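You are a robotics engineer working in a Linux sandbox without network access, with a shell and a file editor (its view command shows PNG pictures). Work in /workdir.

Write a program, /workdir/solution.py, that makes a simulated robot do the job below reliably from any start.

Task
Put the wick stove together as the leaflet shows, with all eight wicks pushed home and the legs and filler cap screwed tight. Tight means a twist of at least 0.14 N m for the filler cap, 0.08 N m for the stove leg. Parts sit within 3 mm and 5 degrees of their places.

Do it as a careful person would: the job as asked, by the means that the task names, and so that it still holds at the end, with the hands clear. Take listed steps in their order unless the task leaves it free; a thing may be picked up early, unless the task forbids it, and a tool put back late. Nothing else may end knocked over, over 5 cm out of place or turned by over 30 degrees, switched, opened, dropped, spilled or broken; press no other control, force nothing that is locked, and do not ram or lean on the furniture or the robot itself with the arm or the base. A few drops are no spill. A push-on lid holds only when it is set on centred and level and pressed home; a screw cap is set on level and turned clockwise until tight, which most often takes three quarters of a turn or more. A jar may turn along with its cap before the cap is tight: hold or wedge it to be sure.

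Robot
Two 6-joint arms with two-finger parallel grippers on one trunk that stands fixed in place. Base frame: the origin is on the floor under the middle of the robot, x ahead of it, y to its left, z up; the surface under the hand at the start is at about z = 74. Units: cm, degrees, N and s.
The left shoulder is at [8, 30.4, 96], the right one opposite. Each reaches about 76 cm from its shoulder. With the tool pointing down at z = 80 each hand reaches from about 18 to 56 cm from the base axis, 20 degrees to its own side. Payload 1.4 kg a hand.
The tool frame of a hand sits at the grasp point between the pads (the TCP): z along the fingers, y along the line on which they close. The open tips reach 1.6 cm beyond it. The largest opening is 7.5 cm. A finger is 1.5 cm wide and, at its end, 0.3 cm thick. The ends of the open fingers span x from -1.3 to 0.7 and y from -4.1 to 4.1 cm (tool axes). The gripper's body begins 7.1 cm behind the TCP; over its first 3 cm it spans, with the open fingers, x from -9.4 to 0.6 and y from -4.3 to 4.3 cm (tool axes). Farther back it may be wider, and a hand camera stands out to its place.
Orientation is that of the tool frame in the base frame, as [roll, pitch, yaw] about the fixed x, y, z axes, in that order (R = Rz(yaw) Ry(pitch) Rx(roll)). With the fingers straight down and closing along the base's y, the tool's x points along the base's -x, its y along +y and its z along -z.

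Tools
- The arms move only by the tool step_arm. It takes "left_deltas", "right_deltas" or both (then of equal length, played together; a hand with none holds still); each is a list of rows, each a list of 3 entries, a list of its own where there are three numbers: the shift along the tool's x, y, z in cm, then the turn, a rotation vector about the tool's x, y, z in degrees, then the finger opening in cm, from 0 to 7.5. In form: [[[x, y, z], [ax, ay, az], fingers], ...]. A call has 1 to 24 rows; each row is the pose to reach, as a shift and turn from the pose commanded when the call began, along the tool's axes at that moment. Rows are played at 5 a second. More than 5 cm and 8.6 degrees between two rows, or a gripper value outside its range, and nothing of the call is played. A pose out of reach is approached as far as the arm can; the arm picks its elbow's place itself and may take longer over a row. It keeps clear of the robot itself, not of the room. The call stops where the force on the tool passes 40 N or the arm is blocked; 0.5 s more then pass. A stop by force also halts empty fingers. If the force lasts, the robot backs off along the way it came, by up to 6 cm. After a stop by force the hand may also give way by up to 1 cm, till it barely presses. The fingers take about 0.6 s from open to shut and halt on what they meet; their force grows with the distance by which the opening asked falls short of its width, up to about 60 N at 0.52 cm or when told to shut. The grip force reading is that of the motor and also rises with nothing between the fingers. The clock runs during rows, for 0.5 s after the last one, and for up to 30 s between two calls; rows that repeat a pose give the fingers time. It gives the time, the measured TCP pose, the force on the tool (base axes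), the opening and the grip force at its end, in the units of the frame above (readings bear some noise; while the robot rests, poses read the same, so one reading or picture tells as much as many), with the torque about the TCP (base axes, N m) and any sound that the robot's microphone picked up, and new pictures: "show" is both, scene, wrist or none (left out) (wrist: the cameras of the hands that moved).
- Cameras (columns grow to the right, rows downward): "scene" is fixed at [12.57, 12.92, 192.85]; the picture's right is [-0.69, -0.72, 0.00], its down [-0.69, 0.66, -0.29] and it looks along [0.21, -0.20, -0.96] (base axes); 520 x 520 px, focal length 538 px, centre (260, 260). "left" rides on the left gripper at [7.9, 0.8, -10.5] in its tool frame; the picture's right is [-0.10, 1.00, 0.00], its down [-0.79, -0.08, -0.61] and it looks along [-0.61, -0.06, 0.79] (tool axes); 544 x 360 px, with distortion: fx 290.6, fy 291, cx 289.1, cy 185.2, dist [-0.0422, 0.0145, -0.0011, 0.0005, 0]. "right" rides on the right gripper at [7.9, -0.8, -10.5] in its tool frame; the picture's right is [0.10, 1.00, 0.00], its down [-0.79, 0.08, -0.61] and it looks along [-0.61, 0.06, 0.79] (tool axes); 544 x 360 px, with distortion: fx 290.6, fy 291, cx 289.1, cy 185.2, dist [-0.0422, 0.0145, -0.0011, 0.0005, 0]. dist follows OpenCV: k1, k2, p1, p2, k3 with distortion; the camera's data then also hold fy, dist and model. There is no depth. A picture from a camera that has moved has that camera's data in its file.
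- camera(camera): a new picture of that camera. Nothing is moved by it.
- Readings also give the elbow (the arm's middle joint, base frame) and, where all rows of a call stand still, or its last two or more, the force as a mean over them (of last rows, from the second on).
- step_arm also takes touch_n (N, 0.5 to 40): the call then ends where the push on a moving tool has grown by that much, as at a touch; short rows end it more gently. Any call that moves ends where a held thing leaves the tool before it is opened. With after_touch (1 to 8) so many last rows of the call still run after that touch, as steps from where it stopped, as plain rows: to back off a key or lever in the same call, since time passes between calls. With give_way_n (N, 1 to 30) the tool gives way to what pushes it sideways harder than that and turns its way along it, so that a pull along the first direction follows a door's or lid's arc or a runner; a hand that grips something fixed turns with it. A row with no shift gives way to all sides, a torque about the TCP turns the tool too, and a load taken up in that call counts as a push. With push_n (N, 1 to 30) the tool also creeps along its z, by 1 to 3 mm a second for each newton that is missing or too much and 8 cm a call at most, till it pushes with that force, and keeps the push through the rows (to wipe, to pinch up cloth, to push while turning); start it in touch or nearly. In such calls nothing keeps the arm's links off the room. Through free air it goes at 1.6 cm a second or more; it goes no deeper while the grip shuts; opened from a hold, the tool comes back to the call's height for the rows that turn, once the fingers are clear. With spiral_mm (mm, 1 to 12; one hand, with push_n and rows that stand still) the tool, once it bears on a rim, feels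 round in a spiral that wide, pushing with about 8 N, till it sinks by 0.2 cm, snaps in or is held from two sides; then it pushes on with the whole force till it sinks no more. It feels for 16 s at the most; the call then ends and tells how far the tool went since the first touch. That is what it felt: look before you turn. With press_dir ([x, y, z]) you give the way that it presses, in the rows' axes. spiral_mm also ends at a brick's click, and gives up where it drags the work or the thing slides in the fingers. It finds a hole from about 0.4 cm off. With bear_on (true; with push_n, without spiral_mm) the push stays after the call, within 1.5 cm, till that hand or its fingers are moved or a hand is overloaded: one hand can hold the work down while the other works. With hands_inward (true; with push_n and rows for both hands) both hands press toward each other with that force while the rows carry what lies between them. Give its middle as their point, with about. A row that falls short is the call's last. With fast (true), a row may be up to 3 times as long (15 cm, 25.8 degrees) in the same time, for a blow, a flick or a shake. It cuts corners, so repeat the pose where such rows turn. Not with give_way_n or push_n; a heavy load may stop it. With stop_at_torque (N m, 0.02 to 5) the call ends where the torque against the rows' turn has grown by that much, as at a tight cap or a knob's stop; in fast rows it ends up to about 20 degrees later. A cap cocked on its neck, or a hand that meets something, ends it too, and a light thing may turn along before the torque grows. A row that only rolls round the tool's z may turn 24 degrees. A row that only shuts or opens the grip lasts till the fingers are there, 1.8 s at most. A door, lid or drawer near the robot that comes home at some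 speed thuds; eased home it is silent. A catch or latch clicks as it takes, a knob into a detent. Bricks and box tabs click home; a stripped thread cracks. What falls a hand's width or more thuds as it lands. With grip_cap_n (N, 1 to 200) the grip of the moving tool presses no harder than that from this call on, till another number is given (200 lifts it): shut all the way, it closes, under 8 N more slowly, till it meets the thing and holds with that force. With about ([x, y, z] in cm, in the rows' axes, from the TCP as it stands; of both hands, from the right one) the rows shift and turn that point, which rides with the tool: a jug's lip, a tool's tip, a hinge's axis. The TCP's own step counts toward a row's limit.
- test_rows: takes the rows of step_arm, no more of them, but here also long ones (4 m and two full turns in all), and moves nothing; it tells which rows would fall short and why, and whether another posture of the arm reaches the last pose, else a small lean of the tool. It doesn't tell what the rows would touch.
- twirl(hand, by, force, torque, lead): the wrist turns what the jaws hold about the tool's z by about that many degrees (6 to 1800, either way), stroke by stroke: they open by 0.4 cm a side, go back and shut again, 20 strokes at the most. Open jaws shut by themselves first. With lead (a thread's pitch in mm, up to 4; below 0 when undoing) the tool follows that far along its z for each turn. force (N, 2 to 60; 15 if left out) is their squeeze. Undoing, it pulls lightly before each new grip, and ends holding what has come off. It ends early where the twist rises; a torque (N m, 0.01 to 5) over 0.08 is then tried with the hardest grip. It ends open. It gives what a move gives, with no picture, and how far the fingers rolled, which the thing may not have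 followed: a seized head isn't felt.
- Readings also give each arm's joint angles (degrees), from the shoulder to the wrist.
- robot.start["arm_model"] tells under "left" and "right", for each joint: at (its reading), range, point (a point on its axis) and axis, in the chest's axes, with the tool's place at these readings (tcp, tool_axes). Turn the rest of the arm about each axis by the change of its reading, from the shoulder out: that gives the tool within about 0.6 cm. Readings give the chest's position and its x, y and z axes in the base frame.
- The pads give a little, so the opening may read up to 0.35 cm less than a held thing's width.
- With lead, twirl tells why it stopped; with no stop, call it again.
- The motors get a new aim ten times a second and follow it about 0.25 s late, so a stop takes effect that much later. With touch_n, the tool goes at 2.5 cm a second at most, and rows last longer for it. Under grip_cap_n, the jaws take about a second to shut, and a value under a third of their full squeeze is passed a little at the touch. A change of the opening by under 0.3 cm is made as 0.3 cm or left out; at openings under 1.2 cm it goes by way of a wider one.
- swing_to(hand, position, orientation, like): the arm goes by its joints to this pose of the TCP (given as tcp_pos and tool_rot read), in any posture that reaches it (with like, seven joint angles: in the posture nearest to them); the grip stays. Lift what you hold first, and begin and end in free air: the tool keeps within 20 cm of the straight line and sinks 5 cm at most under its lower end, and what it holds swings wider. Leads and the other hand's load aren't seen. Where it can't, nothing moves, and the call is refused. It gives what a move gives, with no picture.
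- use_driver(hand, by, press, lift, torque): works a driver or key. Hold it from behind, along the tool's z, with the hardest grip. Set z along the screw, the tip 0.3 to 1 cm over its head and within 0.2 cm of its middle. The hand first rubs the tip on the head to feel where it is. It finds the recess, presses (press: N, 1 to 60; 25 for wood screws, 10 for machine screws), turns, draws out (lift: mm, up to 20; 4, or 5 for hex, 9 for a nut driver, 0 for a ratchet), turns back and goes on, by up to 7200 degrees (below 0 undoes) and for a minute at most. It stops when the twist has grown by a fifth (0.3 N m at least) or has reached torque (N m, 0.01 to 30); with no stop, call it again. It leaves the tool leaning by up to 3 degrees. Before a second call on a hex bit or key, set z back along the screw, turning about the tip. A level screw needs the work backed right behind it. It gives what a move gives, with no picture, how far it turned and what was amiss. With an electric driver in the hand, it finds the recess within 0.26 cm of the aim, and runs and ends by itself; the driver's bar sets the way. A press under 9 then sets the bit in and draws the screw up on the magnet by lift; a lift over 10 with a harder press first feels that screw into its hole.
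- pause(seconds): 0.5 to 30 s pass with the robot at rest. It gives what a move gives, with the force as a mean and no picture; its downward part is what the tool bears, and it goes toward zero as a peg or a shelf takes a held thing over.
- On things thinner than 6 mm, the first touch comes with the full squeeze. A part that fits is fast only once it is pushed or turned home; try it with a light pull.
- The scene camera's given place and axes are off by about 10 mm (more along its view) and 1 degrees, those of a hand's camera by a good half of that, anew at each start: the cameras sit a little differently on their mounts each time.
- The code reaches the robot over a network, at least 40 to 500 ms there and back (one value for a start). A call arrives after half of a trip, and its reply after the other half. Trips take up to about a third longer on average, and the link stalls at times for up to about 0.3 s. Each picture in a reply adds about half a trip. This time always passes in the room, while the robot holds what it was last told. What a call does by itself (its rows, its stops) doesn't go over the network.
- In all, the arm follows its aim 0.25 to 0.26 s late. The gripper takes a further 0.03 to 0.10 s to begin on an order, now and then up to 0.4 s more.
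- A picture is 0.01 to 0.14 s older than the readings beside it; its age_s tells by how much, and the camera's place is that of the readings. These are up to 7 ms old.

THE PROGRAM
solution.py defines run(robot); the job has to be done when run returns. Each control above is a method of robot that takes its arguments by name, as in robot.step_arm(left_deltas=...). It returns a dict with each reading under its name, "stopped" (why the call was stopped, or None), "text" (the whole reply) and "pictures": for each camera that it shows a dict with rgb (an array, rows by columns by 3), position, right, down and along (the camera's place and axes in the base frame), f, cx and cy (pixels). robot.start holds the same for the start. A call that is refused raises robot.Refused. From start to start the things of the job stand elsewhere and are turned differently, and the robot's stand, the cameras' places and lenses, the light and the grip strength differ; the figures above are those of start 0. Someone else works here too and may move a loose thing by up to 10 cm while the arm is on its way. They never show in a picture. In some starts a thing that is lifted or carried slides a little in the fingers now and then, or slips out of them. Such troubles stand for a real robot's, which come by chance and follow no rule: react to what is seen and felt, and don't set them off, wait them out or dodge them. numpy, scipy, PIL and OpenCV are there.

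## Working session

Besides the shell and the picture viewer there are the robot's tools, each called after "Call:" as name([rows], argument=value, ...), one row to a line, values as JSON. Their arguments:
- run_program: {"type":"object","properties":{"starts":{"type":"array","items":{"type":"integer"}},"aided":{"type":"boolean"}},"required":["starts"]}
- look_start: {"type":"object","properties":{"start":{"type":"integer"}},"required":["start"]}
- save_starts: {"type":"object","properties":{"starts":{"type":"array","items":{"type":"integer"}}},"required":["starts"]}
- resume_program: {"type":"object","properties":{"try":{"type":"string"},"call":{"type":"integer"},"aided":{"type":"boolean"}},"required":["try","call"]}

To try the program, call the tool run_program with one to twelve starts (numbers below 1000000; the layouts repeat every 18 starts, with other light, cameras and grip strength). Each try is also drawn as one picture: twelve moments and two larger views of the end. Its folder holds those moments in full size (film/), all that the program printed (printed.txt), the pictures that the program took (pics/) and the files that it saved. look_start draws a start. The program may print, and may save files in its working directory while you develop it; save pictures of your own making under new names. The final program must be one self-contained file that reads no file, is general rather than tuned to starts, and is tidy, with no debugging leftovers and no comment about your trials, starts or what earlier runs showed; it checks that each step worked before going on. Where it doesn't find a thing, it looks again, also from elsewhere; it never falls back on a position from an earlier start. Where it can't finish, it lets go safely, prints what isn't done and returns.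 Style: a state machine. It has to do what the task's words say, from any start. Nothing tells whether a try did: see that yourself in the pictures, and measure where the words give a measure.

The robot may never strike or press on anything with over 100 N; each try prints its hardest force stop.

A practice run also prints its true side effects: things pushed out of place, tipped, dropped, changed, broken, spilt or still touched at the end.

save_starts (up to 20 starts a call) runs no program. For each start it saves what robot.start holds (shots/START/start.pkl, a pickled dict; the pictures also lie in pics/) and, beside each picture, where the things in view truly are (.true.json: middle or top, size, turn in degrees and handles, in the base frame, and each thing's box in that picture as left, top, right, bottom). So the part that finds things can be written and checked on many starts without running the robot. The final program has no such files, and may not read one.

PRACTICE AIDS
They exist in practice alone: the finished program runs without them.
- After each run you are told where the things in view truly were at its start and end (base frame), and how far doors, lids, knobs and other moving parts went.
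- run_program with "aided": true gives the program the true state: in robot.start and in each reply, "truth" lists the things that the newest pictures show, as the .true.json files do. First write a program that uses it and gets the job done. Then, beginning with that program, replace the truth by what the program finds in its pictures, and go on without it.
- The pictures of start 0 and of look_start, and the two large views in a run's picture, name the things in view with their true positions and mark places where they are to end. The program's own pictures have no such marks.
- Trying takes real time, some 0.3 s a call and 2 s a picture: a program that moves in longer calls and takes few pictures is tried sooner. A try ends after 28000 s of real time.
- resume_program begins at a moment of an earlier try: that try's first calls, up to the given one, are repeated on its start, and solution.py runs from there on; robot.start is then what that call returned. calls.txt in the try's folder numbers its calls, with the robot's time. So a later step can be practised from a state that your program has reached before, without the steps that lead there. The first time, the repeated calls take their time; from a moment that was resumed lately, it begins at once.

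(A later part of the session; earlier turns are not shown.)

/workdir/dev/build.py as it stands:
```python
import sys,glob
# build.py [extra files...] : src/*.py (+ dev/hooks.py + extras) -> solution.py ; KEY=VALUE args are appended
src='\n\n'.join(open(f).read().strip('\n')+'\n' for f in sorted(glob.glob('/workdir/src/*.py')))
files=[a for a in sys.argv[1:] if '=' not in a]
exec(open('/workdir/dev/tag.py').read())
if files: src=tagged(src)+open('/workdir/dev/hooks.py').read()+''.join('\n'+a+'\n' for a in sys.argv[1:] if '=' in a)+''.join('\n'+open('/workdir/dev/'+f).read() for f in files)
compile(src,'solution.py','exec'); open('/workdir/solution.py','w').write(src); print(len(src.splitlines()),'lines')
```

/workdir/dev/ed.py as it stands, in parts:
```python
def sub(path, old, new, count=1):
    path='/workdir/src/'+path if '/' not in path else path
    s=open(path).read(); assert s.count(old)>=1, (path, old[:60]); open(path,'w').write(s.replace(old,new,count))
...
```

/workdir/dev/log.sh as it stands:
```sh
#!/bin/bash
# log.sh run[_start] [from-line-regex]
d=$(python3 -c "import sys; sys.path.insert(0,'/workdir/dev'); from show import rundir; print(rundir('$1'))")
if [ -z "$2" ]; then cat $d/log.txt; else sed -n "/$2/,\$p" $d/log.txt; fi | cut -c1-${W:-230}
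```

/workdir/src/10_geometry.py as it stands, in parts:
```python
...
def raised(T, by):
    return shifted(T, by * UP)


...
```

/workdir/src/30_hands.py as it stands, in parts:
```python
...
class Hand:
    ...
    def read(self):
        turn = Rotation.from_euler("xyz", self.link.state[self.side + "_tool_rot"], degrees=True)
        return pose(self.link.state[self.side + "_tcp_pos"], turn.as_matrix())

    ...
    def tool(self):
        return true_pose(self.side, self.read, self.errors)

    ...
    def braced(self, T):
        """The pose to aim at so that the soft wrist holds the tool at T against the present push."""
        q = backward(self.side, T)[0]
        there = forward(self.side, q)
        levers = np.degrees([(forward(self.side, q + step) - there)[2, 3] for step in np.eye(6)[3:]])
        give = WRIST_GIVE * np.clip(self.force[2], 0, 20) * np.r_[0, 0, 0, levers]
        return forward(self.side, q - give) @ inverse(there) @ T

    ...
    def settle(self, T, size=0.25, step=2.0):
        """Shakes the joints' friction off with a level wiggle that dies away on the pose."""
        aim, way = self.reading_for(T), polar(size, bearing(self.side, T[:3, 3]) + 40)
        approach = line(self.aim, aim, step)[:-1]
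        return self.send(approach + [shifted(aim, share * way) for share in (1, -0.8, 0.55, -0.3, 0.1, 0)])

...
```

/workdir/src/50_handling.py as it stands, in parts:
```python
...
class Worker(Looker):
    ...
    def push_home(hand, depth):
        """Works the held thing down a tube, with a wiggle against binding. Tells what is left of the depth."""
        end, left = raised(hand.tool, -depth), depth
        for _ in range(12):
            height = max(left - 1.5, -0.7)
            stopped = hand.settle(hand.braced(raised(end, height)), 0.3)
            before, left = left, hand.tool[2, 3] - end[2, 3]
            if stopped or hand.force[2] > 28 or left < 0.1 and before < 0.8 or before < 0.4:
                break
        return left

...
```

```bash
cd /workdir && dev/sum.sh 026; cat dev/l.sh; grep -n "STOP\|stop" runs/026_start14/log.txt | head
```

```text
=== 12
#80 172s narrow(43,2) l10
#145 127s filler(50,46) l30 p 1087d
#176 57s wick(46,-15) l40 p L-0.12 I[0.03 -0.02 0.04] T-0.01,0.,0.,0
#208 63s wick(45,-18) l50 p L-0.22 I[0.05 -0. 0.11] T0.03,0.01,0.,1
#242 68s wick(45,-28) r40 p L-0.23 I[0.08 0.04 0.15] T0.02,0.07,0.,0
#275 63s wick(45,-22) r40 p L-0.21 I[0.05 0.06 0.25] T-0.1,0.,0.,1
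#304 53s wick(45,-32) r40 p L-0.12 I[0.09 0.06 0.04] T0.,0.01,0.,1
#334 61s wick(45,-39) r30 p L-0.08 I[0.07 0.11 0.28] T-0.01,0.03,0.,0
#363 53s wick(45,-36) r30 p L-0.1 I[0.07 0.07 0.07] T-0.03,-0.01,0.,0
#392 53s wick(45,-25) r30 p L-0.03 I[0.04 0.06 0.21] T0.01,-0.,0.,1
end t 770 real 851 s
=== 14
#56 81s 
#118 126s filler(28,15) l20 p 1087d
#151 50s wick(31,-4) l20 p L0.11 I[0.02 0.1 0.07] T0.07,-0.03,0.,1
#181 50s wick(31,-7) l20 p L-0.02 I[0.09 0.1 0.18] T0.02,-0.04,0.,1
#215 58s wick(31,-11) l20 p L-0.01 I[0.06 0.14 0.24] T0.04,-0.08,0.,0
#247 53s wick(31,-15) l20 p L-0.21 I[0.02 0.1 0.16] T-0.03,-0.07,0.,0
#284 61s wick(31,-18) r40 p L0.06 I[0.03 0.06 0.22] T0.03,-0.03,0.,0
#314 47s wick(31,-22) r40 p L-0.06 I[0.18 0.11 0.19] T0.06,-0.02,0.1,1
#391 106s wick(31,-25) r40 pp L3.2 I[0.18 3.33 0.71] I[0.19 3.32 0.75] !wick does not sit right@612 L-0.21 I[0.06 0.1 0.08] T-0.02,0.04,0.,0
#427 52s wick(31,-29) r40 p L-0.08 I[0.13 -0.01 0.06] T-0.07,0.03,0.1,1
end t 684 real 832 s
#!/bin/bash
# l.sh run regex [n] : compact log from the first line matching regex
W=400 /workdir/dev/log.sh "$1" "$2" | grep -v "fit[0-9]* tank \[.*a=0.[6-9]" | sed 's/STOP stopped in row \([0-9]*\) ([a-z]* hand): \(.\{22\}\).*/STOP \1 \2 /; s/ Mz [-0-9.]*//; s/array//' | cut -c1-${W:-150} | head -${3:-60}
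148:#74 t140 l 8x 0.3cm 50d stop_a=0.5 > 37.31,15.38,81.87 F -5,2,5 Mz 0.11 o 2.85  
152:#78 t146 l 8x 0.5cm 130d fast=True stop_a=0.25 > 37.39,15.34,81.59 F 6,-2,0 Mz 0.13 o 2.88  
156:#82 t152 l 8x 0.5cm 130d fast=True stop_a=0.25 > 37.39,15.23,81.62 F 6,-2,-1 Mz 0.1 o 2.88  
160:#86 t159 l 8x 0.5cm 130d fast=True stop_a=0.25 > 37.38,15.42,81.61 F 2,-2,-0 Mz -0.01 o 2.88  
164:#90 t165 l 8x 0.5cm 130d fast=True stop_a=0.25 > 37.35,15.39,81.62 F -4,2,0 Mz 0.13 o 2.85  
168:#94 t171 l 8x 0.5cm 130d fast=True stop_a=0.25 > 37.33,15.30,81.67 F 1,0,-0 Mz 0.11 o 2.85  
172:#98 t177 l 8x 0.5cm 130d fast=True stop_a=0.25 > 37.34,15.30,81.60 F -3,1,0 Mz 0.11 o 2.88  
176:#102 t186 l 19x 0.5cm 130d fast=False stop_a=0.25 > 37.33,15.42,81.62 F -3,0,-0 Mz 0.02 o 2.88  
180:#106 t196 l 19x 0.5cm 130d fast=False stop_a=0.25 > 37.33,15.37,81.57 F 3,-1,2 Mz -0.2 o 2.85 STOP stopped in row 19 (left hand): the torque grew by the amount asked; the commanded pose is now the measured one {'ped in row 19 (left hand)': 'the torque grew by the amount asked; the commanded pose is now the measured one'}
184:#110 t200 l 12x 0.2cm 45d fast=False stop_a=0.5 > 37.11,15.24,81.45 F -1,1,0 Mz -0.06 o 2.85 STOP stopped in row 3 (left hand): the torque grew by the amount asked; the commanded pose is now the measured one {'pped in row 3 (left hand)': 'the torque grew by the amount asked; the commanded pose is now the measured one'}
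```

```bash
cd /workdir && W=170 dev/l.sh 26_14 "^#335" 60
```

```text
#335 t563 r 2x 0.3cm 2d > 41.65,12.07,95.64 F 3,4,1 o 0.67  
   fit176 wick [336, 337] a=0.79 n=131 d=-0.01,-0.04,-0.01 r=-0.6,0.3,0.0
   OFF [ 0.08 -0.06  0.94]
#338 t566 r 6x 0.2cm 1d > 41.70,11.97,95.59 F 2,2,0 o 0.67  
#339 t568 r 9x 1.2cm 0d > 41.64,11.98,94.97 F -4,-4,6 o 0.67  
   fit179 wick [340, 341] a=0.74 n=114 d=-0.02,-0.04,-0.01 r=-0.8,0.4,-0.0
   OFF [0.15 0.63 0.16]
#342 t572 r 9x 1.2cm 2d > 41.66,11.96,94.87 F -1,-0,9 o 0.67  
   fit182 wick [343, 344] a=0.73 n=120 d=-0.04,-0.05,0.00 r=-0.2,0.1,0.0
   OFF [0.15 0.61 0.41]
#345 t575 r 3x 2.4cm 2d > 41.60,12.05,95.89 F -5,-5,-2 o 0.67  
   PECK
   fit185 wick [346, 347] a=0.73 n=122 d=0.08,0.13,-0.00 r=0.3,-0.3,0.0
   OFF [0.08 0.36 0.81]
#348 t578 r 6x 0.4cm 1d > 41.63,12.04,95.60 F -1,-2,-1 o 0.67  
#349 t580 r 9x 1.2cm 0d > 41.43,11.94,94.56 F -1,-2,5 o 0.67  
   fit188 wick [350, 351] a=0.76 n=118 d=-0.10,-0.14,-0.01 r=-1.0,0.8,-0.0
   OFF [0.37 0.16 1.42]
#352 t583 r 4x 1.0cm 1d touch_=16 > 41.35,11.89,93.71 F 0,-0,7 o 0.67  
-- press wick (([0.03, 2.54, 0.  ]), 0)
#353 t585 r 7x 2.0cm 3d > 41.43,12.00,93.33 F -3,-4,13 o 0.67  
#354 t587 r 6x 1.2cm 2d > 41.45,12.10,93.08 F -4,-5,14 o 0.67  
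#355 t589 r 6x 0.4cm 1d > 41.50,12.16,92.91 F -4,-4,13 o 0.67  
#356 t591 r 6x 0.1cm 0d > 41.49,12.27,92.76 F 1,-1,11 o 0.67  
#357 t593 r 6x 0.3cm 1d > 41.67,12.28,92.58 F -3,-4,10 o 0.67  
#358 t594 r 6x 0.2cm 0d > 41.71,12.38,92.23 F 2,1,9 o 0.67  
#359 t596 r 6x 0.3cm 1d > 41.73,12.42,92.09 F 1,0,10 o 0.67  
#360 t598 r 6x 0.4cm 1d > 41.75,12.48,91.62 F -3,-3,4 o 0.67  
#361 t600 r 6x 0.8cm 2d > 41.81,12.54,91.24 F 1,-0,7 o 0.67  
#362 t602 r 6x 0.8cm 1d > 41.77,12.57,90.92 F 0,1,5 o 0.67  
#363 t604 r 6x 0.3cm 1d > 41.83,12.58,90.56 F -0,-0,3 o 0.67  
#364 t605 r 6x 0.3cm 1d > 41.83,12.62,90.30 F -1,-0,6 o 0.67  
   PUSHED 3.2
-- release wick (([0.03, 2.54, 0.  ]), 0)
#365 t606 r 1x 2.0cm 4d > 41.79,12.80,90.49 F 0,-1,2 o 0.67  
#366 t607 r 1x 0.0cm 0d > 41.73,12.79,90.43 F 1,0,1 o 2.18  
#367 t608 r 2x 2.5cm 0d > 41.88,12.78,92.68 F -1,0,-3 o 2.18  
-- inspect wick 
   fit192 wick [369, 370] a=0.88 n=72 d=-0.10,-0.15,0.13 r=0.3,0.7,0.0
   INSPECT [0.18 3.33 0.71]
#371 t612 l 4x 8.2cm 21d > 28.85,24.94,96.74 F 1,1,2 o 7.49  
   fit195 wick [372, 373] a=0.71 n=70 d=-0.10,-0.16,-0.01 r=0.1,0.7,0.0
   INSPECT [0.19 3.32 0.75]
!! TROUBLE the wick does not sit right
-- recover wick (([0.03, 2.54, 0.  ]), 0)
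#374 t614 r 1x 0.2cm 0d > 41.82,12.93,92.80 F -3,-2,-0 o 2.18  
#375 t615 r 1x 0.0cm 0d > 41.82,12.93,92.80 F -2,-2,0 o 2.18  
#376 t616 r 3x 4.0cm 0d > 41.98,12.93,96.58 F 3,4,-1 o 2.18  
-- regrip wick 
#378 t619 r 3x 3.8cm 12d > 41.94,13.04,92.97 F -7,-8,-2 o 2.18  
   fit197 wick [379] a=0.95 n=40 d=-0.35,-0.28,0.25 r=0.3,0.7,0.0
#380 t620 r 4x 2.0cm 1d > 41.64,12.61,90.93 F -4,-3,-0 o 2.18  
#381 t621 r 1x 0.0cm 0d > 41.65,12.57,90.94 F 0,1,1 o 0.67  
-- press wick (([0.03, 2.54, 0.  ]), 0)
#382 t623 r 6x 1.5cm 1d > 41.66,12.68,89.82 F -3,-3,2 o 0.67  
#383 t625 r 6x 1.2cm 0d > 41.73,12.64,88.65 F -1,-1,2 o 0.67  
#384 t627 r 6x 1.2cm 0d > 41.69,12.72,87.50 F -4,-5,4 o 0.67  
#385 t629 r 6x 0.4cm 1d > 41.70,12.68,87.42 F -4,-3,4 o 0.67  
   PUSHED -0.21
-- release wick (([-0.02,  0.04,  0.  ]), 0)
```

```bash
cd /workdir && grep -n "STOP" runs/026_start14/log.txt | grep -v torque | cut -c1-250; grep -h "STOP" runs/02[346]_start*/log.txt | grep -v torque | cut -c1-200 | head -20
```

```text
239:#145 t254 l 6x 1.2cm 0d > 45.98,18.48,87.20 F -5,2,-1 Mz -0.01 o 0.67 STOP stopped in row 3 (left hand): the force on the tool passed its limit at 40 N (the readings are from after the stop); the commanded pose is now the measured one {'pped in r
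#210 t414 r 6x 1.0cm 0d > 45.14,-0.12,86.88 F -3,-2,0 Mz -0.01 o 0.7 STOP stopped in row 3 (right hand): the force on the tool passed its limit at 40 N (the readings are from after the stop); the comm
#416 t787 r 3x 2.9cm 0d > 34.34,-24.07,80.19 F 1,0,-0 Mz -0.02 o 0.0 STOP stopped in row 3 (right hand): the held thing left the tool; the commanded pose is now the measured one {'ped in row 3 (right 
#287 t511 r 6x 1.1cm 0d > 48.83,6.65,88.04 F 2,2,3 Mz 0.0 o 0.7 STOP stopped in row 3 (right hand): the force on the tool passed its limit at 40 N (the readings are from after the stop); the commanded
#526 t793 r 22x 45.2cm 58d > 55.93,-33.51,102.78 F 2,-0,0 Mz -0.03 o 0.0 STOP stopped in row 5 (right hand): the held thing left the tool; the commanded pose is now the measured one {'ped in row 5 (ri
#119 t212 l 2x 0.3cm 2d touch_=16 > 40.79,8.16,80.25 F -3,1,3 Mz 0.03 o 2.9 STOP stopped in row 2 (left hand): the force on the tool changed by as much as was asked; the commanded pose now lies on the
#372 t598 r 6x 1.0cm 0d > 49.93,6.13,88.11 F -4,-3,3 Mz -0.07 o 0.69 STOP stopped in row 3 (right hand): the force on the tool passed its limit at 40 N (the readings are from after the stop); the comm
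#886 t1684 r 5x 3.1cm 0d > 25.89,-11.11,76.04 F -1,0,3 Mz 0.01 o 4.0 STOP stopped in row 5 (right hand): the force on the tool passed its limit at 40 N (the readings are from after the stop); the comm
#635 t1054 l 5x 4.5cm 0d > 30.35,52.47,91.35 F -1,0,-2 Mz -0.04 o 0.0 STOP stopped in row 5 (left hand): the held thing left the tool; the commanded pose is now the measured one {'pped in row 5 (left 
#416 t886 l 6x 1.2cm 0d > 38.39,19.64,86.89 F -1,0,4 Mz -0.05 o 0.7 STOP stopped in row 2 (left hand): the force on the tool passed its limit at 40 N (the readings are from after the stop); the comman
#536 t855 l 5x 4.5cm 0d > 34.86,30.76,92.08 F 0,1,1 Mz -0.02 o 0.0 STOP stopped in row 5 (left hand): the held thing left the tool; the commanded pose is now the measured one {'pped in row 5 (left han
#145 t254 l 6x 1.2cm 0d > 45.98,18.48,87.20 F -5,2,-1 Mz -0.01 o 0.67 STOP stopped in row 3 (left hand): the force on the tool passed its limit at 40 N (the readings are from after the stop); the comm
```

```bash
cd /workdir && python3 - <<'E'
exec(open('dev/ed.py').read())
sub('50_handling.py','''            height = max(left - 1.5, -0.7)
            stopped = hand.settle(hand.braced(raised(end, height)), 0.3)
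''','''            end[:2, 3] = (end[:2, 3] + hand.tool[:2, 3]) / 2
            stopped = hand.settle(hand.braced(raised(end, max(left - 1.5, -0.7))), 0.3)
''')
E
cat dev/ed.py; grep -n "end\[:2, 3\]" src/50_handling.py; python3 dev/build.py x4.py
```

```text
def sub(path, old, new, count=1):
    path='/workdir/src/'+path if '/' not in path else path
    s=open(path).read(); assert s.count(old)>=1, (path, old[:60]); open(path,'w').write(s.replace(old,new,count))
def between(path, a, b, new):
    path='/workdir/src/'+path if '/' not in path else path
    s=open(path).read(); i=s.index(a); j=s.index(b,i) if b else len(s); open(path,'w').write(s[:i]+new+s[j:])
387:            end[:2, 3] = (end[:2, 3] + hand.tool[:2, 3]) / 2
2562 lines
```

Call:
run_program(starts=[16,17,8,9,11,14,0,3], aided=true)

```text
start 16: the program ran to its end; ended at 2299 s after 1134 calls; force stops 0; side effects: none; picture: runs/027_start16/film.png
truly, at the start (base frame, cm): stove tank middle [38.0, 10.9, 79.0], turned -90.0 degrees; cotton wick middle [25.5, -8.7, 80.2], turned -90.0 degrees; cotton wick middle [25.5, -12.2, 80.2], turned -90.0 degrees; cotton wick middle [25.5, -15.7, 80.2], turned -90.0 degrees; cotton wick middle [25.5, -19.2, 80.2], turned -90.0 degrees; cotton wick middle [25.5, -22.7, 80.2], turned -90.0 degrees; cotton wick middle [25.5, -26.2, 80.2], turned -90.0 degrees; cotton wick middle [25.5, -29.7, 80.2], turned -90.0 degrees; cotton wick middle [25.5, -33.2, 80.2], turned -90.0 degrees; narrow pierced sleeve middle [34.5, -10.0, 78.5], turned -90.0 degrees; flame spreader middle [34.5, -19.0, 76.3], turned -90.0 degrees; wide pierced sleeve middle [44.3, -8.3, 79.9], turned 10.0 degrees; burner casing middle [47.9, -24.0, 81.2], turned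 -119.0 degrees; top ring middle [44.5, 35.5, 77.0], turned -90.0 degrees; pan rest middle [30.7, -39.3, 75.5], turned -126.0 degrees; pan rest middle [39.6, -38.4, 75.5], turned -61.0 degrees
truly, at the end (base frame, cm): stove tank middle [37.9, 10.8, 79.0], turned -90.0 degrees; narrow pierced sleeve middle [37.9, 10.8, 84.9], turned -32.0 degrees; flame spreader middle [37.9, 10.8, 89.0], turned -47.0 degrees; wide pierced sleeve middle [37.9, 10.8, 85.3], turned 23.0 degrees; burner casing middle [37.9, 10.9, 85.7], turned -71.0 degrees; top ring middle [37.9, 10.8, 93.1], turned 149.0 degrees; pan rest middle [31.4, -44.0, 74.5], turned 150.0 degrees; pan rest middle [41.9, 3.5, 94.1], turned -61.0 degrees; pan rest middle [42.2, 18.0, 94.1], turned -122.0 degrees; filler cap middle [30.0, 10.9, 80.4], turned -123.0 degrees; stove leg middle [46.5, 10.8, 86.5], turned 15.0 degrees; napkin middle [35.6, -52.9, 75.5], its own corners [[38.2, -50.4, 74.0], [42.6, -56.4, 75.9], [36.8, -66.0, 74.1], [24.4, -44.0, 74.1]], 38% lying open; ring board middle [39.5, 35.5, 75.2], turned -90.0 degrees; red tray middle [37.5, -77.0, 76.0], turned -90.0 degrees; wick board middle [39.5, -21.0, 76.2], turned -90.0 degrees
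pick_up: the pan rest slipped out of the fingers
recover: no pan rest is to be found
pick_up: the pan rest is not where it was
pick_up: the pan rest is not where it was
recover: no pan rest is to be found
fetch: no pan rest is to be found
fetch: no pan rest is to be found
fetch: no pan rest is to be found
Not fitted: pan rest

start 17: the program ran to its end; ended at 1444 s after 841 calls; force stops 0; side effects: none; picture: runs/027_start17/film.png
truly, at the start (base frame, cm): stove tank middle [50.0, 13.6, 79.0], turned -81.0 degrees; cotton wick middle [35.5, -3.7, 80.2], turned -90.0 degrees; cotton wick middle [35.5, -7.2, 80.2], turned -90.0 degrees; cotton wick middle [35.5, -10.7, 80.2], turned -90.0 degrees; cotton wick middle [35.5, -14.2, 80.2], turned -90.0 degrees; cotton wick middle [35.5, -17.7, 80.2], turned -90.0 degrees; cotton wick middle [35.5, -21.2, 80.2], turned -90.0 degrees; cotton wick middle [35.5, -24.7, 80.2], turned -90.0 degrees; cotton wick middle [35.5, -28.2, 80.2], turned -90.0 degrees; narrow pierced sleeve middle [44.5, -5.0, 78.5], turned -90.0 degrees; flame spreader middle [44.5, -14.0, 76.3], turned -90.0 degrees; wide pierced sleeve middle [58.0, -7.5, 79.9], turned -90.0 degrees; burner casing middle [63.0, -21.5, 81.2], turned 161.0 degrees; top ring middle [54.5, 41.2, 77.0], turned -91.0 degrees; pan rest middle [30.7, 6.6, 75.5], turned -143.0 degrees; pan rest middle [63.3, -33.0, 74.4], turned -163.0 degrees
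truly, at the end (base frame, cm): stove tank middle [49.9, 13.7, 79.0], turned -82.0 degrees; cotton wick middle [54.6, 13.2, 87.7], turned -5.0 degrees; cotton wick middle [59.8, 7.4, 74.4], turned -29.0 degrees; cotton wick middle [57.4, 25.8, 74.4], turned 91.0 degrees; cotton wick middle [63.4, 14.1, 77.3], turned 24.0 degrees; cotton wick middle [35.5, -17.7, 80.2], turned -90.0 degrees; cotton wick middle [35.5, -21.2, 80.2], turned -90.0 degrees; cotton wick middle [35.5, -24.7, 80.2], turned -90.0 degrees; cotton wick middle [35.5, -28.2, 80.2], turned -90.0 degrees; narrow pierced sleeve middle [44.5, -5.0, 78.5], turned -90.0 degrees; flame spreader middle [44.5, -14.0, 76.3], turned -90.0 degrees; wide pierced sleeve middle [58.0, -7.5, 79.9], turned -90.0 degrees; burner casing middle [63.0, -21.5, 81.2], turned 161.0 degrees; top ring middle [54.5, 41.2, 77.0], turned -91.0 degrees; pan rest middle [30.7, 6.6, 75.5], turned -143.0 degrees; pan rest middle [63.3, -33.0, 74.4], turned -163.0 degrees
insert: the wick slipped out of the fingers
inspect: the wick does not sit right
inspect: the wick does not sit right
inspect: the wick does not sit right
regrip: the wick is not where it was
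pick_up: the fingers missed the wick
inspect: the wick does not sit right
regrip: the fingers missed the wick
Not fitted: wick, wick, wick, wick, wick, wick, wick, wick, narrow sleeve, flame spreader, wide sleeve, casing, leg, leg, leg, top ring, pan rest, pan rest, pan rest

start 8: the program ran to its end; ended at 2126 s after 932 calls; force stops 1, the hardest at 40 N; side effects: none; picture: runs/027_start8/film.png
truly, at the start (base frame, cm): stove tank middle [41.9, 20.8, 79.0], turned -91.0 degrees; cotton wick middle [25.5, 1.2, 80.2], turned -90.0 degrees; cotton wick middle [25.5, -2.3, 80.2], turned -90.0 degrees; cotton wick middle [25.5, -5.8, 80.2], turned -90.0 degrees; cotton wick middle [25.5, -9.3, 80.2], turned -90.0 degrees; cotton wick middle [25.5, -12.8, 80.2], turned -90.0 degrees; cotton wick middle [25.5, -16.3, 80.2], turned -90.0 degrees; cotton wick middle [25.5, -19.8, 80.2], turned -90.0 degrees; cotton wick middle [25.5, -23.3, 80.2], turned -90.0 degrees; narrow pierced sleeve middle [23.5, 12.7, 77.5], turned 177.0 degrees; flame spreader middle [34.5, -9.0, 76.3], turned -90.0 degrees; wide pierced sleeve middle [50.6, -9.7, 79.9], turned 14.0 degrees; burner casing middle [48.4, -23.5, 81.2], turned -164.0 degrees; top ring middle [44.5, 45.5, 77.0], turned -90.0 degrees; pan rest middle [28.5, -20.5, 76.5], turned -87.0 degrees; pan rest middle [32.8, -30.7, 75.5], turned -7.0 degrees
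truly, at the end (base frame, cm): stove tank middle [41.9, 20.9, 79.0], turned -92.0 degrees; narrow pierced sleeve middle [41.9, 20.9, 84.9], turned -170.0 degrees; flame spreader middle [41.9, 20.8, 89.0], turned -62.0 degrees; wide pierced sleeve middle [41.8, 20.8, 85.3], turned 50.0 degrees; burner casing middle [41.9, 20.9, 85.7], turned -137.0 degrees; top ring middle [41.8, 20.9, 93.1], turned 148.0 degrees; pan rest middle [45.7, 13.5, 94.1], turned -63.0 degrees; pan rest middle [46.3, 28.0, 94.1], turned 56.0 degrees; pan rest middle [33.4, 21.3, 94.1], turned -3.0 degrees; filler cap middle [34.0, 21.2, 80.4], turned -8.0 degrees; stove leg middle [37.9, 28.5, 86.5], turned 72.0 degrees; stove leg middle [37.2, 13.6, 86.5], turned 12.0 degrees; stove leg middle [50.4, 20.5, 86.5], turned -2.0 degrees; napkin middle [35.6, -42.9, 75.5], its own corners [[38.2, -40.4, 74.0], [42.6, -46.4, 75.9], [36.8, -56.0, 74.1], [24.5, -33.9, 74.1]], 38% lying open; ring board middle [39.5, 45.5, 75.2], turned -90.0 degrees; red tray middle [37.5, -67.0, 76.0], turned -90.0 degrees
pick_up: the pan rest is not where it was
The stove is put together.

start 9: the program ran to its end; ended at 1685 s after 1020 calls; force stops 0; side effects: none; picture: runs/027_start9/film.png
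truly, at the start (base frame, cm): stove tank middle [47.7, -2.9, 79.0], turned -88.0 degrees; cotton wick middle [35.5, -18.8, 80.2], turned -90.0 degrees; cotton wick middle [35.5, -22.3, 80.2], turned -90.0 degrees; cotton wick middle [35.5, -25.8, 80.2], turned -90.0 degrees; cotton wick middle [35.5, -29.3, 80.2], turned -90.0 degrees; cotton wick middle [35.5, -32.8, 80.2], turned -90.0 degrees; cotton wick middle [35.5, -36.3, 80.2], turned -90.0 degrees; cotton wick middle [35.5, -39.8, 80.2], turned -90.0 degrees; cotton wick middle [35.5, -43.3, 80.2], turned -90.0 degrees; narrow pierced sleeve middle [44.5, -20.0, 78.5], turned -90.0 degrees; flame spreader middle [44.5, -29.0, 76.3], turned -90.0 degrees; wide pierced sleeve middle [53.7, -24.3, 79.9], turned 178.0 degrees; burner casing middle [63.3, -39.5, 81.2], turned 131.0 degrees; top ring middle [53.2, 27.5, 77.0], turned -88.0 degrees; pan rest middle [46.1, -48.8, 75.5], turned -89.0 degrees; pan rest middle [29.9, -37.5, 75.5], turned 96.0 degrees
truly, at the end (base frame, cm): stove tank middle [47.6, -2.8, 79.0], turned -88.0 degrees; narrow pierced sleeve middle [47.6, -2.9, 84.9], turned -56.0 degrees; flame spreader middle [47.5, -2.9, 89.0], turned -87.0 degrees; wide pierced sleeve middle [47.6, -2.8, 85.3], turned -150.0 degrees; burner casing middle [47.6, -2.8, 85.7], turned 176.0 degrees; top ring middle [47.6, -2.8, 93.1], turned -88.0 degrees; pan rest middle [51.6, 4.6, 94.1], turned 62.0 degrees; pan rest middle [39.2, -3.1, 94.1], turned -178.0 degrees; pan rest middle [52.1, -10.0, 94.1], turned -58.0 degrees; filler cap middle [39.7, -3.1, 80.4], turned -52.0 degrees; stove leg middle [43.0, 4.4, 86.5], turned 33.0 degrees; stove leg middle [56.2, -2.6, 86.5], turned 34.0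 degrees; stove leg middle [43.6, -10.4, 86.5], turned 77.0 degrees; napkin middle [45.6, -62.9, 75.5], its own corners [[48.2, -60.4, 74.0], [52.6, -66.4, 75.9], [46.8, -76.0, 74.1], [34.5, -53.9, 74.1]], 38% lying open; wick board middle [49.5, -31.0, 76.2], turned -90.0 degrees
pick_up: the pan rest slipped out of the fingers
The stove is put together.

start 11: the program ran to its end; ended at 1075 s after 617 calls; force stops 0; side effects: none; picture: runs/027_start11/film.png
truly, at the start (base frame, cm): stove tank middle [53.5, 8.0, 79.0], turned -90.0 degrees; cotton wick middle [40.5, -8.7, 80.2], turned -90.0 degrees; cotton wick middle [40.5, -12.2, 80.2], turned -90.0 degrees; cotton wick middle [40.5, -15.7, 80.2], turned -90.0 degrees; cotton wick middle [40.5, -19.2, 80.2], turned -90.0 degrees; cotton wick middle [40.5, -22.7, 80.2], turned -90.0 degrees; cotton wick middle [40.5, -26.2, 80.2], turned -90.0 degrees; cotton wick middle [40.5, -29.7, 80.2], turned -90.0 degrees; cotton wick middle [40.5, -33.2, 80.2], turned -90.0 degrees; narrow pierced sleeve middle [53.6, -7.0, 78.5], turned -73.0 degrees; flame spreader middle [49.5, -19.0, 76.3], turned -90.0 degrees; wide pierced sleeve middle [73.8, -20.5, 79.5], turned 54.0 degrees; burner casing middle [61.5, -38.1, 80.9], turned -175.0 degrees; top ring middle [59.5, 35.5, 77.0], turned -90.0 degrees; pan rest middle [52.0, -38.9, 75.5], turned -73.0 degrees; pan rest middle [60.6, -25.1, 76.5], turned 69.0 degrees
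truly, at the end (base frame, cm): stove tank middle [48.4, 8.3, 79.0], turned -85.0 degrees; cotton wick middle [51.4, 9.9, 81.2], turned -67.0 degrees; cotton wick middle [49.4, 11.5, 81.2], turned -70.0 degrees; cotton wick middle [62.1, 2.1, 74.4], turned -178.0 degrees; cotton wick middle [51.7, 7.3, 81.2], turned -40.0 degrees; cotton wick middle [45.2, 9.3, 81.2], turned -54.0 degrees; cotton wick middle [46.9, 11.3, 81.2], turned -55.0 degrees; cotton wick middle [50.0, 5.4, 81.2], turned -55.0 degrees; cotton wick middle [47.5, 5.1, 81.2], turned -39.0 degrees; narrow pierced sleeve middle [53.6, -7.0, 78.5], turned -73.0 degrees; flame spreader middle [49.5, -19.0, 76.3], turned -90.0 degrees; wide pierced sleeve middle [73.8, -20.5, 79.5], turned 54.0 degrees; burner casing middle [61.5, -38.1, 80.9], turned -175.0 degrees; top ring middle [59.5, 35.5, 77.0], turned -90.0 degrees; pan rest middle [52.0, -38.9, 75.5], turned -73.0 degrees; pan rest middle [60.6, -25.1, 76.5], turned 69.0 degrees
fetch: no hand can bring the filler cap to its place
insert: the wick slipped out of the fingers
pick_up: the wick is not where it was
fetch: no hand can bring the wick to its place
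fetch: no hand can bring the wick to its place
fetch: no hand can bring the wick to its place
pick_up: the fingers missed the wick
fetch: no hand can bring the wick to its place
pick_up: the fingers missed the wick
fetch: no hand can bring the wick to its place
pick_up: the fingers missed the wick
Not fitted: wick, narrow sleeve, flame spreader, wide sleeve, casing, leg, leg, leg, top ring, pan rest, pan rest, pan rest

start 14: the program ran to its end; ended at 1028 s after 557 calls; force stops 0; side effects: none; picture: runs/027_start14/film.png
truly, at the start (base frame, cm): stove tank middle [45.4, 14.9, 79.0], turned -88.0 degrees; cotton wick middle [30.5, -3.7, 80.2], turned -90.0 degrees; cotton wick middle [30.5, -7.2, 80.2], turned -90.0 degrees; cotton wick middle [30.5, -10.7, 80.2], turned -90.0 degrees; cotton wick middle [30.5, -14.2, 80.2], turned -90.0 degrees; cotton wick middle [30.5, -17.7, 80.2], turned -90.0 degrees; cotton wick middle [30.5, -21.2, 80.2], turned -90.0 degrees; cotton wick middle [30.5, -24.7, 80.2], turned -90.0 degrees; cotton wick middle [30.5, -28.2, 80.2], turned -90.0 degrees; narrow pierced sleeve middle [31.9, -33.2, 77.5], turned -10.0 degrees; flame spreader middle [39.5, -14.0, 76.3], turned -90.0 degrees; wide pierced sleeve middle [44.7, -3.9, 79.9], turned 12.0 degrees; burner casing middle [51.9, -23.8, 81.2], turned -174.0 degrees; top ring middle [47.2, 42.4, 77.0], turned -93.0 degrees; pan rest middle [49.8, -33.1, 75.5], turned -13.0 degrees; pan rest middle [41.5, -22.8, 76.5], turned -53.0 degrees
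truly, at the end (base frame, cm): stove tank middle [45.3, 14.9, 79.0], turned -89.0 degrees; cotton wick middle [46.5, 18.0, 81.2], turned -44.0 degrees; cotton wick middle [48.3, 16.2, 81.2], turned -29.0 degrees; cotton wick middle [43.9, 18.0, 81.2], turned -30.0 degrees; cotton wick middle [48.4, 13.7, 81.2], turned -88.0 degrees; cotton wick middle [42.1, 16.1, 81.2], turned -73.0 degrees; cotton wick middle [46.6, 11.8, 81.4], turned -87.0 degrees; cotton wick middle [42.2, 13.5, 83.9], turned -47.0 degrees; cotton wick middle [43.1, 2.2, 77.4], turned -36.0 degrees; narrow pierced sleeve middle [31.9, -33.2, 77.5], turned -10.0 degrees; flame spreader middle [39.5, -14.0, 76.3], turned -90.0 degrees; wide pierced sleeve middle [44.7, -3.9, 79.9], turned 12.0 degrees; burner casing middle [51.9, -23.8, 81.2], turned -174.0 degrees; top ring middle [47.2, 42.4, 77.0], turned -93.0 degrees; pan rest middle [49.8, -33.1, 75.5], turned -13.0 degrees; pan rest middle [41.5, -22.8, 76.5], turned -53.0 degrees
inspect: the wick does not sit right
regrip: the fingers missed the wick
pick_up: the wick is not where it was
inspect: the wick does not sit right
regrip: the fingers missed the wick
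pick_up: the right hand has no free way
fetch: no hand can bring the wick to its place
fetch: no hand can bring the wick to its place
Not fitted: wick, wick, narrow sleeve, flame spreader, wide sleeve, casing, leg, leg, leg, top ring, pan rest, pan rest, pan rest

start 0: the program ran to its end; ended at 2974 s after 1313 calls; force stops 0; side effects: none; picture: runs/027_start0/film.png
truly, at the start (base frame, cm): stove tank middle [42.3, 2.2, 79.0], turned -92.0 degrees; cotton wick middle [25.5, -13.7, 80.2], turned -90.0 degrees; cotton wick middle [25.5, -17.2, 80.2], turned -90.0 degrees; cotton wick middle [25.5, -20.7, 80.2], turned -90.0 degrees; cotton wick middle [25.5, -24.2, 80.2], turned -90.0 degrees; cotton wick middle [25.5, -27.7, 80.2], turned -90.0 degrees; cotton wick middle [25.5, -31.2, 80.2], turned -90.0 degrees; cotton wick middle [25.5, -34.7, 80.2], turned -90.0 degrees; cotton wick middle [25.5, -38.2, 80.2], turned -90.0 degrees; narrow pierced sleeve middle [23.5, -0.7, 77.5], turned 111.0 degrees; flame spreader middle [34.5, -24.0, 76.3], turned -90.0 degrees; wide pierced sleeve middle [46.6, -20.2, 79.9], turned -171.0 degrees; burner casing middle [53.5, -41.6, 80.9], turned -56.0 degrees; top ring middle [43.0, 27.7, 77.0], turned -93.0 degrees; pan rest middle [21.0, -20.2, 75.5], turned -42.0 degrees; pan rest middle [21.3, -38.6, 75.5], turned -71.0 degrees
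truly, at the end (base frame, cm): stove tank middle [42.2, 2.2, 79.0], turned -93.0 degrees; narrow pierced sleeve middle [42.2, 2.2, 84.9], turned 95.0 degrees; flame spreader middle [42.2, 2.2, 89.0], turned -61.0 degrees; wide pierced sleeve middle [42.2, 2.2, 85.3], turned -144.0 degrees; burner casing middle [42.3, 2.2, 85.7], turned -8.0 degrees; top ring middle [42.2, 2.2, 93.1], turned 28.0 degrees; pan rest middle [46.1, -5.3, 94.1], turned -63.0 degrees; pan rest middle [46.7, 9.3, 94.1], turned -122.0 degrees; pan rest middle [29.5, -57.4, 74.5], turned 63.0 degrees; filler cap middle [34.3, 2.6, 80.4], turned 108.0 degrees; stove leg middle [38.3, 9.9, 86.5], turned -14.0 degrees; napkin middle [35.6, -57.9, 75.5], its own corners [[38.2, -55.4, 74.0], [42.6, -61.4, 75.9], [36.8, -71.0, 74.1], [24.4, -49.0, 74.1]], 38% lying open; ring board middle [37.7, 27.5, 75.2], turned -90.0 degrees; wick board middle [39.5, -25.9, 76.2], turned -90.0 degrees; red tray middle [37.5, -82.0, 76.0], turned -90.0 degrees
pick_up: the fingers missed the narrow sleeve
carry: the pan rest slipped out of the fingers
carry: the pan rest slipped out of the fingers
pick_up: the pan rest is not where it was
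recover: no pan rest is to be found
fetch: no pan rest is to be found
fetch: no pan rest is to be found
fetch: no pan rest is to be found
fetch: no pan rest is to be found
fetch: no pan rest is to be found
fetch: no pan rest is to be found
fetch: no pan rest is to be found
fetch: no pan rest is to be found
Not fitted: pan rest

start 3: the program ran to its end; ended at 1885 s after 1265 calls; force stops 0; side effects: none; picture: runs/027_start3/film.png
truly, at the start (base frame, cm): stove tank middle [48.8, 4.1, 79.0], turned -89.0 degrees; cotton wick middle [35.5, -13.8, 80.2], turned -90.0 degrees; cotton wick middle [35.5, -17.3, 80.2], turned -90.0 degrees; cotton wick middle [35.5, -20.8, 80.2], turned -90.0 degrees; cotton wick middle [35.5, -24.3, 80.2], turned -90.0 degrees; cotton wick middle [35.5, -27.8, 80.2], turned -90.0 degrees; cotton wick middle [35.5, -31.3, 80.2], turned -90.0 degrees; cotton wick middle [35.5, -34.8, 80.2], turned -90.0 degrees; cotton wick middle [35.5, -38.3, 80.2], turned -90.0 degrees; narrow pierced sleeve middle [44.1, -11.7, 78.5], turned -105.0 degrees; flame spreader middle [44.5, -24.0, 76.3], turned -90.0 degrees; wide pierced sleeve middle [58.0, -17.5, 79.9], turned -90.0 degrees; burner casing middle [56.7, -39.1, 81.2], turned -40.0 degrees; top ring middle [52.6, 29.7, 77.0], turned -92.0 degrees; pan rest middle [34.9, -42.7, 75.5], turned 148.0 degrees; pan rest middle [35.9, -6.9, 74.4], turned -129.0 degrees
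truly, at the end (base frame, cm): stove tank middle [48.6, 4.2, 79.0], turned -89.0 degrees; narrow pierced sleeve middle [48.6, 4.2, 84.9], turned -105.0 degrees; flame spreader middle [48.6, 4.1, 89.0], turned -46.0 degrees; wide pierced sleeve middle [48.6, 4.2, 85.3], turned -63.0 degrees; burner casing middle [48.6, 4.1, 85.7], turned 18.0 degrees; top ring middle [48.6, 4.2, 93.1], turned -89.0 degrees; pan rest middle [52.7, 11.6, 94.1], turned -119.0 degrees; pan rest middle [53.0, -2.9, 94.1], turned 122.0 degrees; pan rest middle [40.3, 4.1, 94.1], turned -177.0 degrees; filler cap middle [40.7, 4.0, 80.4], turned -74.0 degrees; stove leg middle [44.1, 11.5, 86.5], turned 17.0 degrees; stove leg middle [57.2, 4.4, 86.5], turned 33.0 degrees; stove leg middle [44.4, -3.3, 86.5], turned 63.0 degrees; napkin middle [45.6, -57.9, 75.5], its own corners [[48.2, -55.4, 74.0], [52.6, -61.4, 75.9], [46.8, -71.0, 74.1], [34.5, -48.9, 74.1]], 38% lying open; ring board middle [47.5, 29.8, 75.2], turned -92.0 degrees; wick board middle [49.5, -26.0, 76.2], turned -90.0 degrees
insert: the pan rest does not go in
The stove is put together.
```

```bash
cd /workdir && cp -r src bak/src_run27; dev/sum.sh 027 17 11 14 | cut -c1-330
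```

```text
=== 17
#56 81s 
#119 139s filler(41,60) l30 p 1129d T0.04,-0.,-0.02,0
end t 1444 wick(35,-3) l20 ppp !wick slipped out of fingers@297 wick(35,-7) l20 ppppppp L3.33 !wick does not sit right@584 wick(35,-10) l20 pppppppp L3.62 I[0.79 3.71 0.75] I[0.8 3.76 0.87] !wick does not sit right@987 L3.16 I[0.29 3.31 5.4 ] I[0.61 3.17 9.01] !wick does not sit right@1034 V V !wick is not where it was@1049 wick
=== 11
#67 131s 
#155 145s !no hand can bring filler cap to its place@131 filler(46,21) l50 V p 1107d
#189 50s wick(40,-10) l30 p L-0.0 I[0.05 0.07 0.15] T0.02,0.05,0.,1
#224 60s wick(40,-13) l30 p L-0.05 I[0.03 -0.11 0.11] T-0.01,-0.,0.,1
#308 151s wick(40,-16) l40 p !wick slipped out of fingers@421 wick(40,-17) l40 V !wick is not where it was@455 wick(40,-20) r50 p L-0.08 I[0.05 0.1 0.2 ] T-0.,0.01,0.,1
#340 52s wick(39,-28) r40 p L-0.2 I[0.04 0.07 0.12] T0.05,0.02,0.,0
#414 96s wick(39,-31) r40 ppppp L-0.11 I[0.1 0.09 0.04] T0.06,0.08,0.,0
#487 93s wick(39,-24) r40 ppppp L-0.08 I[0.04 0.02 0.11] T0.,-0.01,0.,1
#521 53s wick(39,-34) r30 p L-0.1 I[0.06 0.08 0.11] T0.11,-0.01,0.,1
end t 1075 !no hand can bring wick to its place@831 !no hand can bring wick to its place@863 !no hand can bring wick to its place@903 wick(41,-46) r15L !fingers missed wick@969 !no hand can bring wick to its place@984 wick(51,-47) r15L !fingers missed wick@1018 !no hand can bring wick to its place@1036 wick(51,-47) r15L !fingers
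=== 14
#56 81s 
#119 128s filler(28,15) l20 p 1088d
#151 56s wick(31,-4) l20 p L-0.03 I[0.08 0.11 0.08] T0.07,-0.03,0.,0
#182 54s wick(31,-8) l20 p L-0.02 I[0.1 -0.01 0.22] T0.02,-0.04,0.,0
#215 59s wick(31,-11) l20 p L0.01 I[0.05 0.12 0.31] T0.04,-0.08,0.,0
#246 56s wick(31,-15) l20 p L-0.06 I[0.04 0.11 0.09] T-0.03,-0.07,0.,0
#286 66s wick(31,-18) r40 p L-0.0 I[0.06 0.07 0.16] T0.03,-0.03,0.,0
#322 53s wick(31,-22) r40 p L-0.08 I[0.09 0.17 0.11] T0.06,-0.02,0.2,1
end t 1028 wick(31,-25) r40 p L2.78 I[0.13 3.08 1.33] I[0.04 3.07 1.16] !wick does not sit right@626 !fingers missed wick@642 wick(32,-23) r40 V !wick is not where it was@680 wick(31,-29) r40 pp L5.1 I[0.17 5.24 0.58] I[0.59 4.61 4.55] !wick does not sit right@861 !fingers missed wick@879 wick(41,-2) r-20L !right hand has no fre
```

```bash
cd /workdir && W=150 dev/l.sh 27_17 "^-- carry wick" 75
```

```text
-- carry wick 
#128 t242 l 13x 27.1cm 23d > 52.59,15.25,97.42 F -9,3,-3 o 0.61  
#129 t248 r 20x 59.2cm 94d > 39.73,3.91,96.72 F -2,-2,0 o 7.49  
-- insert wick 
   PECK
   fit80 wick [130, 131] a=0.75 n=146 d=0.31,0.04,-0.07 r=1.0,0.2,-0.0
   OFF [0.57 1.3  1.4 ]
#132 t251 l 3x 1.3cm 1d > 52.10,15.37,96.07 F -6,3,-2 o 0.58  
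#133 t253 l 6x 0.0cm 0d > 52.11,15.44,96.14 F 5,-1,1 o 0.58  
   fit83 wick [134, 135] a=0.81 n=139 d=-0.02,0.06,0.06 r=0.5,0.1,-0.0
   OFF [ 0.14 -0.03  0.65]
#136 t257 l 6x 0.3cm 1d > 52.18,15.63,96.20 F -3,1,-2 o 0.58  
#137 t260 l 9x 1.2cm 0d > 52.04,15.60,95.18 F 3,-1,6 o 0.58  
   fit86 wick [138, 139] a=0.88 n=125 d=0.05,0.02,0.26 r=0.2,-0.2,-0.0
   OFF [0.14 0.56 0.21]
#140 t264 l 7x 0.5cm 1d > 52.02,15.66,94.81 F 4,-0,5 o 0.58  
   fit89 wick [141, 142] a=0.88 n=121 d=0.04,-0.03,0.23 r=-0.3,-0.5,0.0
   OFF [0.05 0.43 1.03]
#143 t267 l 2x 1.9cm 1d > 52.14,15.60,96.41 F -4,0,-3 o 0.58  
   PECK
   fit92 wick [144, 145] a=0.71 n=139 d=-0.04,0.03,-0.16 r=0.2,0.3,0.0
   OFF [0.23 0.6  0.41]
#146 t270 l 2x 0.6cm 1d > 52.29,15.75,96.00 F -0,1,2 o 0.58  
#147 t272 l 6x 0.0cm 0d > 52.25,15.68,95.82 F -4,0,-1 o 0.58  
   fit95 wick [148, 149] a=0.81 n=136 d=-0.10,0.02,-0.28 r=0.1,0.6,0.0
   OFF [ 0.22 -0.27  0.75]
#150 t275 l 2x 0.3cm 1d > 52.19,15.60,95.98 F 5,-1,2 o 0.54  
#151 t277 l 6x 0.0cm 0d > 52.29,15.64,96.17 F -2,0,-0 o 0.54  
   fit98 wick [152, 153] a=0.77 n=140 d=0.06,-0.01,-0.20 r=0.1,-0.1,-0.0
   OFF [ 0.01 -0.11  0.19]
#154 t281 l 6x 0.2cm 0d > 52.25,15.56,96.31 F -2,0,-1 o 0.54  
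#155 t284 l 9x 1.2cm 0d > 52.20,15.56,95.88 F -6,2,9 o 0.54  
   fit101 wick [156, 157] a=0.82 n=146 d=0.03,0.01,-0.25 r=-0.1,-0.3,0.0
   OFF [0.15 0.8  1.29]
#158 t286 l 2x 1.4cm 0d > 52.29,15.58,96.64 F -7,2,-2 o 0.54  
   PECK
   fit104 wick [159, 160] a=0.75 n=149 d=-0.10,0.05,-0.00 r=0.2,0.5,0.0
   OFF [0.42 0.07 0.16]
#161 t290 l 2x 0.5cm 0d > 51.99,15.29,96.49 F 5,0,1 o 0.54  
   fit107 wick [162, 163] a=0.81 n=139 d=-0.02,0.05,0.03 r=0.1,-0.2,-0.0
   OFF [ 0.14 -0.05  0.19]
#164 t294 l 6x 0.1cm 0d > 52.13,15.16,96.74 F -5,3,-1 o 0.0 STOP 6 the held thing left th 
#165 t297 l 10x 1.4cm 0d > 52.02,15.20,95.15 F -1,2,-1 o 0.0  
   fit110 wick [166, 167] a=0.30 n=123 d=0.67,0.18,0.07 r=-0.5,-3.4,-0.0
   fit111 wick [166, 167] a=0.44 n=116 d=0.45,0.27,-1.62 r=4.9,9.3,0.0
   fit112 wick [166, 167] a=0.50 n=149 d=-1.29,0.49,-1.13 r=3.4,23.0,0.2
!! TROUBLE the wick slipped out of the fingers
-- recover wick (([ 2.14, -0.61,  7.1 ]), 27)
#168 t302 l 1x 0.2cm 0d > 51.89,15.23,94.94 F 6,-1,1 o 0.0  
#169 t303 l 1x 0.0cm 0d > 51.98,15.19,95.09 F -4,2,-2 o 2.2  
#170 t305 l 3x 4.0cm 0d > 51.93,15.24,99.13 F -8,1,-4 o 2.2  
#172 t311 r 21x 59.2cm 94d > 21.49,-52.21,102.65 F 0,-0,-1 o 7.49  
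#173 t312 l 1x 0.0cm 0d > 51.89,15.25,99.04 F 2,-0,0 o 1.3  
#175 t315 l 5x 10.7cm 25d > 46.57,21.14,92.07 F 2,-1,2 o 1.3  
#177 t318 l 10x 10.0cm 65d > 54.39,15.09,90.97 F -9,2,-2 o 1.3  
#179 t323 l 18x 15.1cm 133d > 43.00,6.13,94.88 F -1,1,-2 o 1.3  
#181 t325 l 5x 14.1cm 29d > 48.87,19.02,94.73 F 0,1,-2 o 1.3  
   fit114 wick [178, 176, 180] a=0.20 n=51 d=-0.39,-1.03,-0.00 r=-0.0,-0.2,-0.0
   fit115 wick [178, 176, 180] a=0.18 n=56 d=0.61,-0.05,0.34 r=1.5,-5.3,-0.0
   EV wick 4 0.39@59,29 0.36@56,29 0.32@40,29 0.29@62,29 1.6s
   fit116 wick [176, 182, 180] a=0.59 n=37 d=-0.99,0.27,0.00 r=-0.1,-0.0,6.8
   fit117 wick [176, 182, 180] a=0.77 n=110 d=-0.05,0.05,-0.03 r=-11.0,0.3,0.8
   fit118 wick [176, 182, 180] a=1.00 n=12 d=-0.06,0.70,0.01 r=-0.1,-0.0,1.1
   fit119 wick [176, 182, 180] a=0.74 n=99 d=0.02,0.11,0.53 r=-0.1,3.8,1.7
   fit120 wick [182, 180, 176] a=0.34 n=97 d=0.63,-0.75,-0.00 r=0.0,-0.1,13.5
   fit121 wick [182, 180, 176] a=0.64 n=127 d=0.21,-0.04,-0.61 r=-27.3,-4.1,1.8
   fit122 wick [176, 182, 180] a=0.45 n=117 d=0.29,0.79,-0.01 r=-0.0,-0.0,3.3
   fit123 wick [176, 182, 180] a=0.70 n=116 d=0.25,0.54,-0.10 r=-3.2,8.5,5.3
   fit124 wick [176, 182, 178] a=0.56 n=108 d=-0.27,0.07,0.00 r=-0.0,-0.1,3.7
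   fit125 wick [176, 182, 178] a=0.66 n=77 d=-0.79,0.18,0.87 r=-6.7,-1.1,0.8
   fit126 wick [176, 182, 180] a=0.68 n=41 d=-0.25,0.63,0.03 r=-0.1,0.1,1.1
-- fetch wick 
   PLAN wick [35.01 -6.67 75.71] 3s left 20 0.8 2.1 
-- pick_up wick 
#183 t340 l 21x 31.0cm 143d > 34.80,-8.14,89.42 F 0,-0,1 o 2.2  
```

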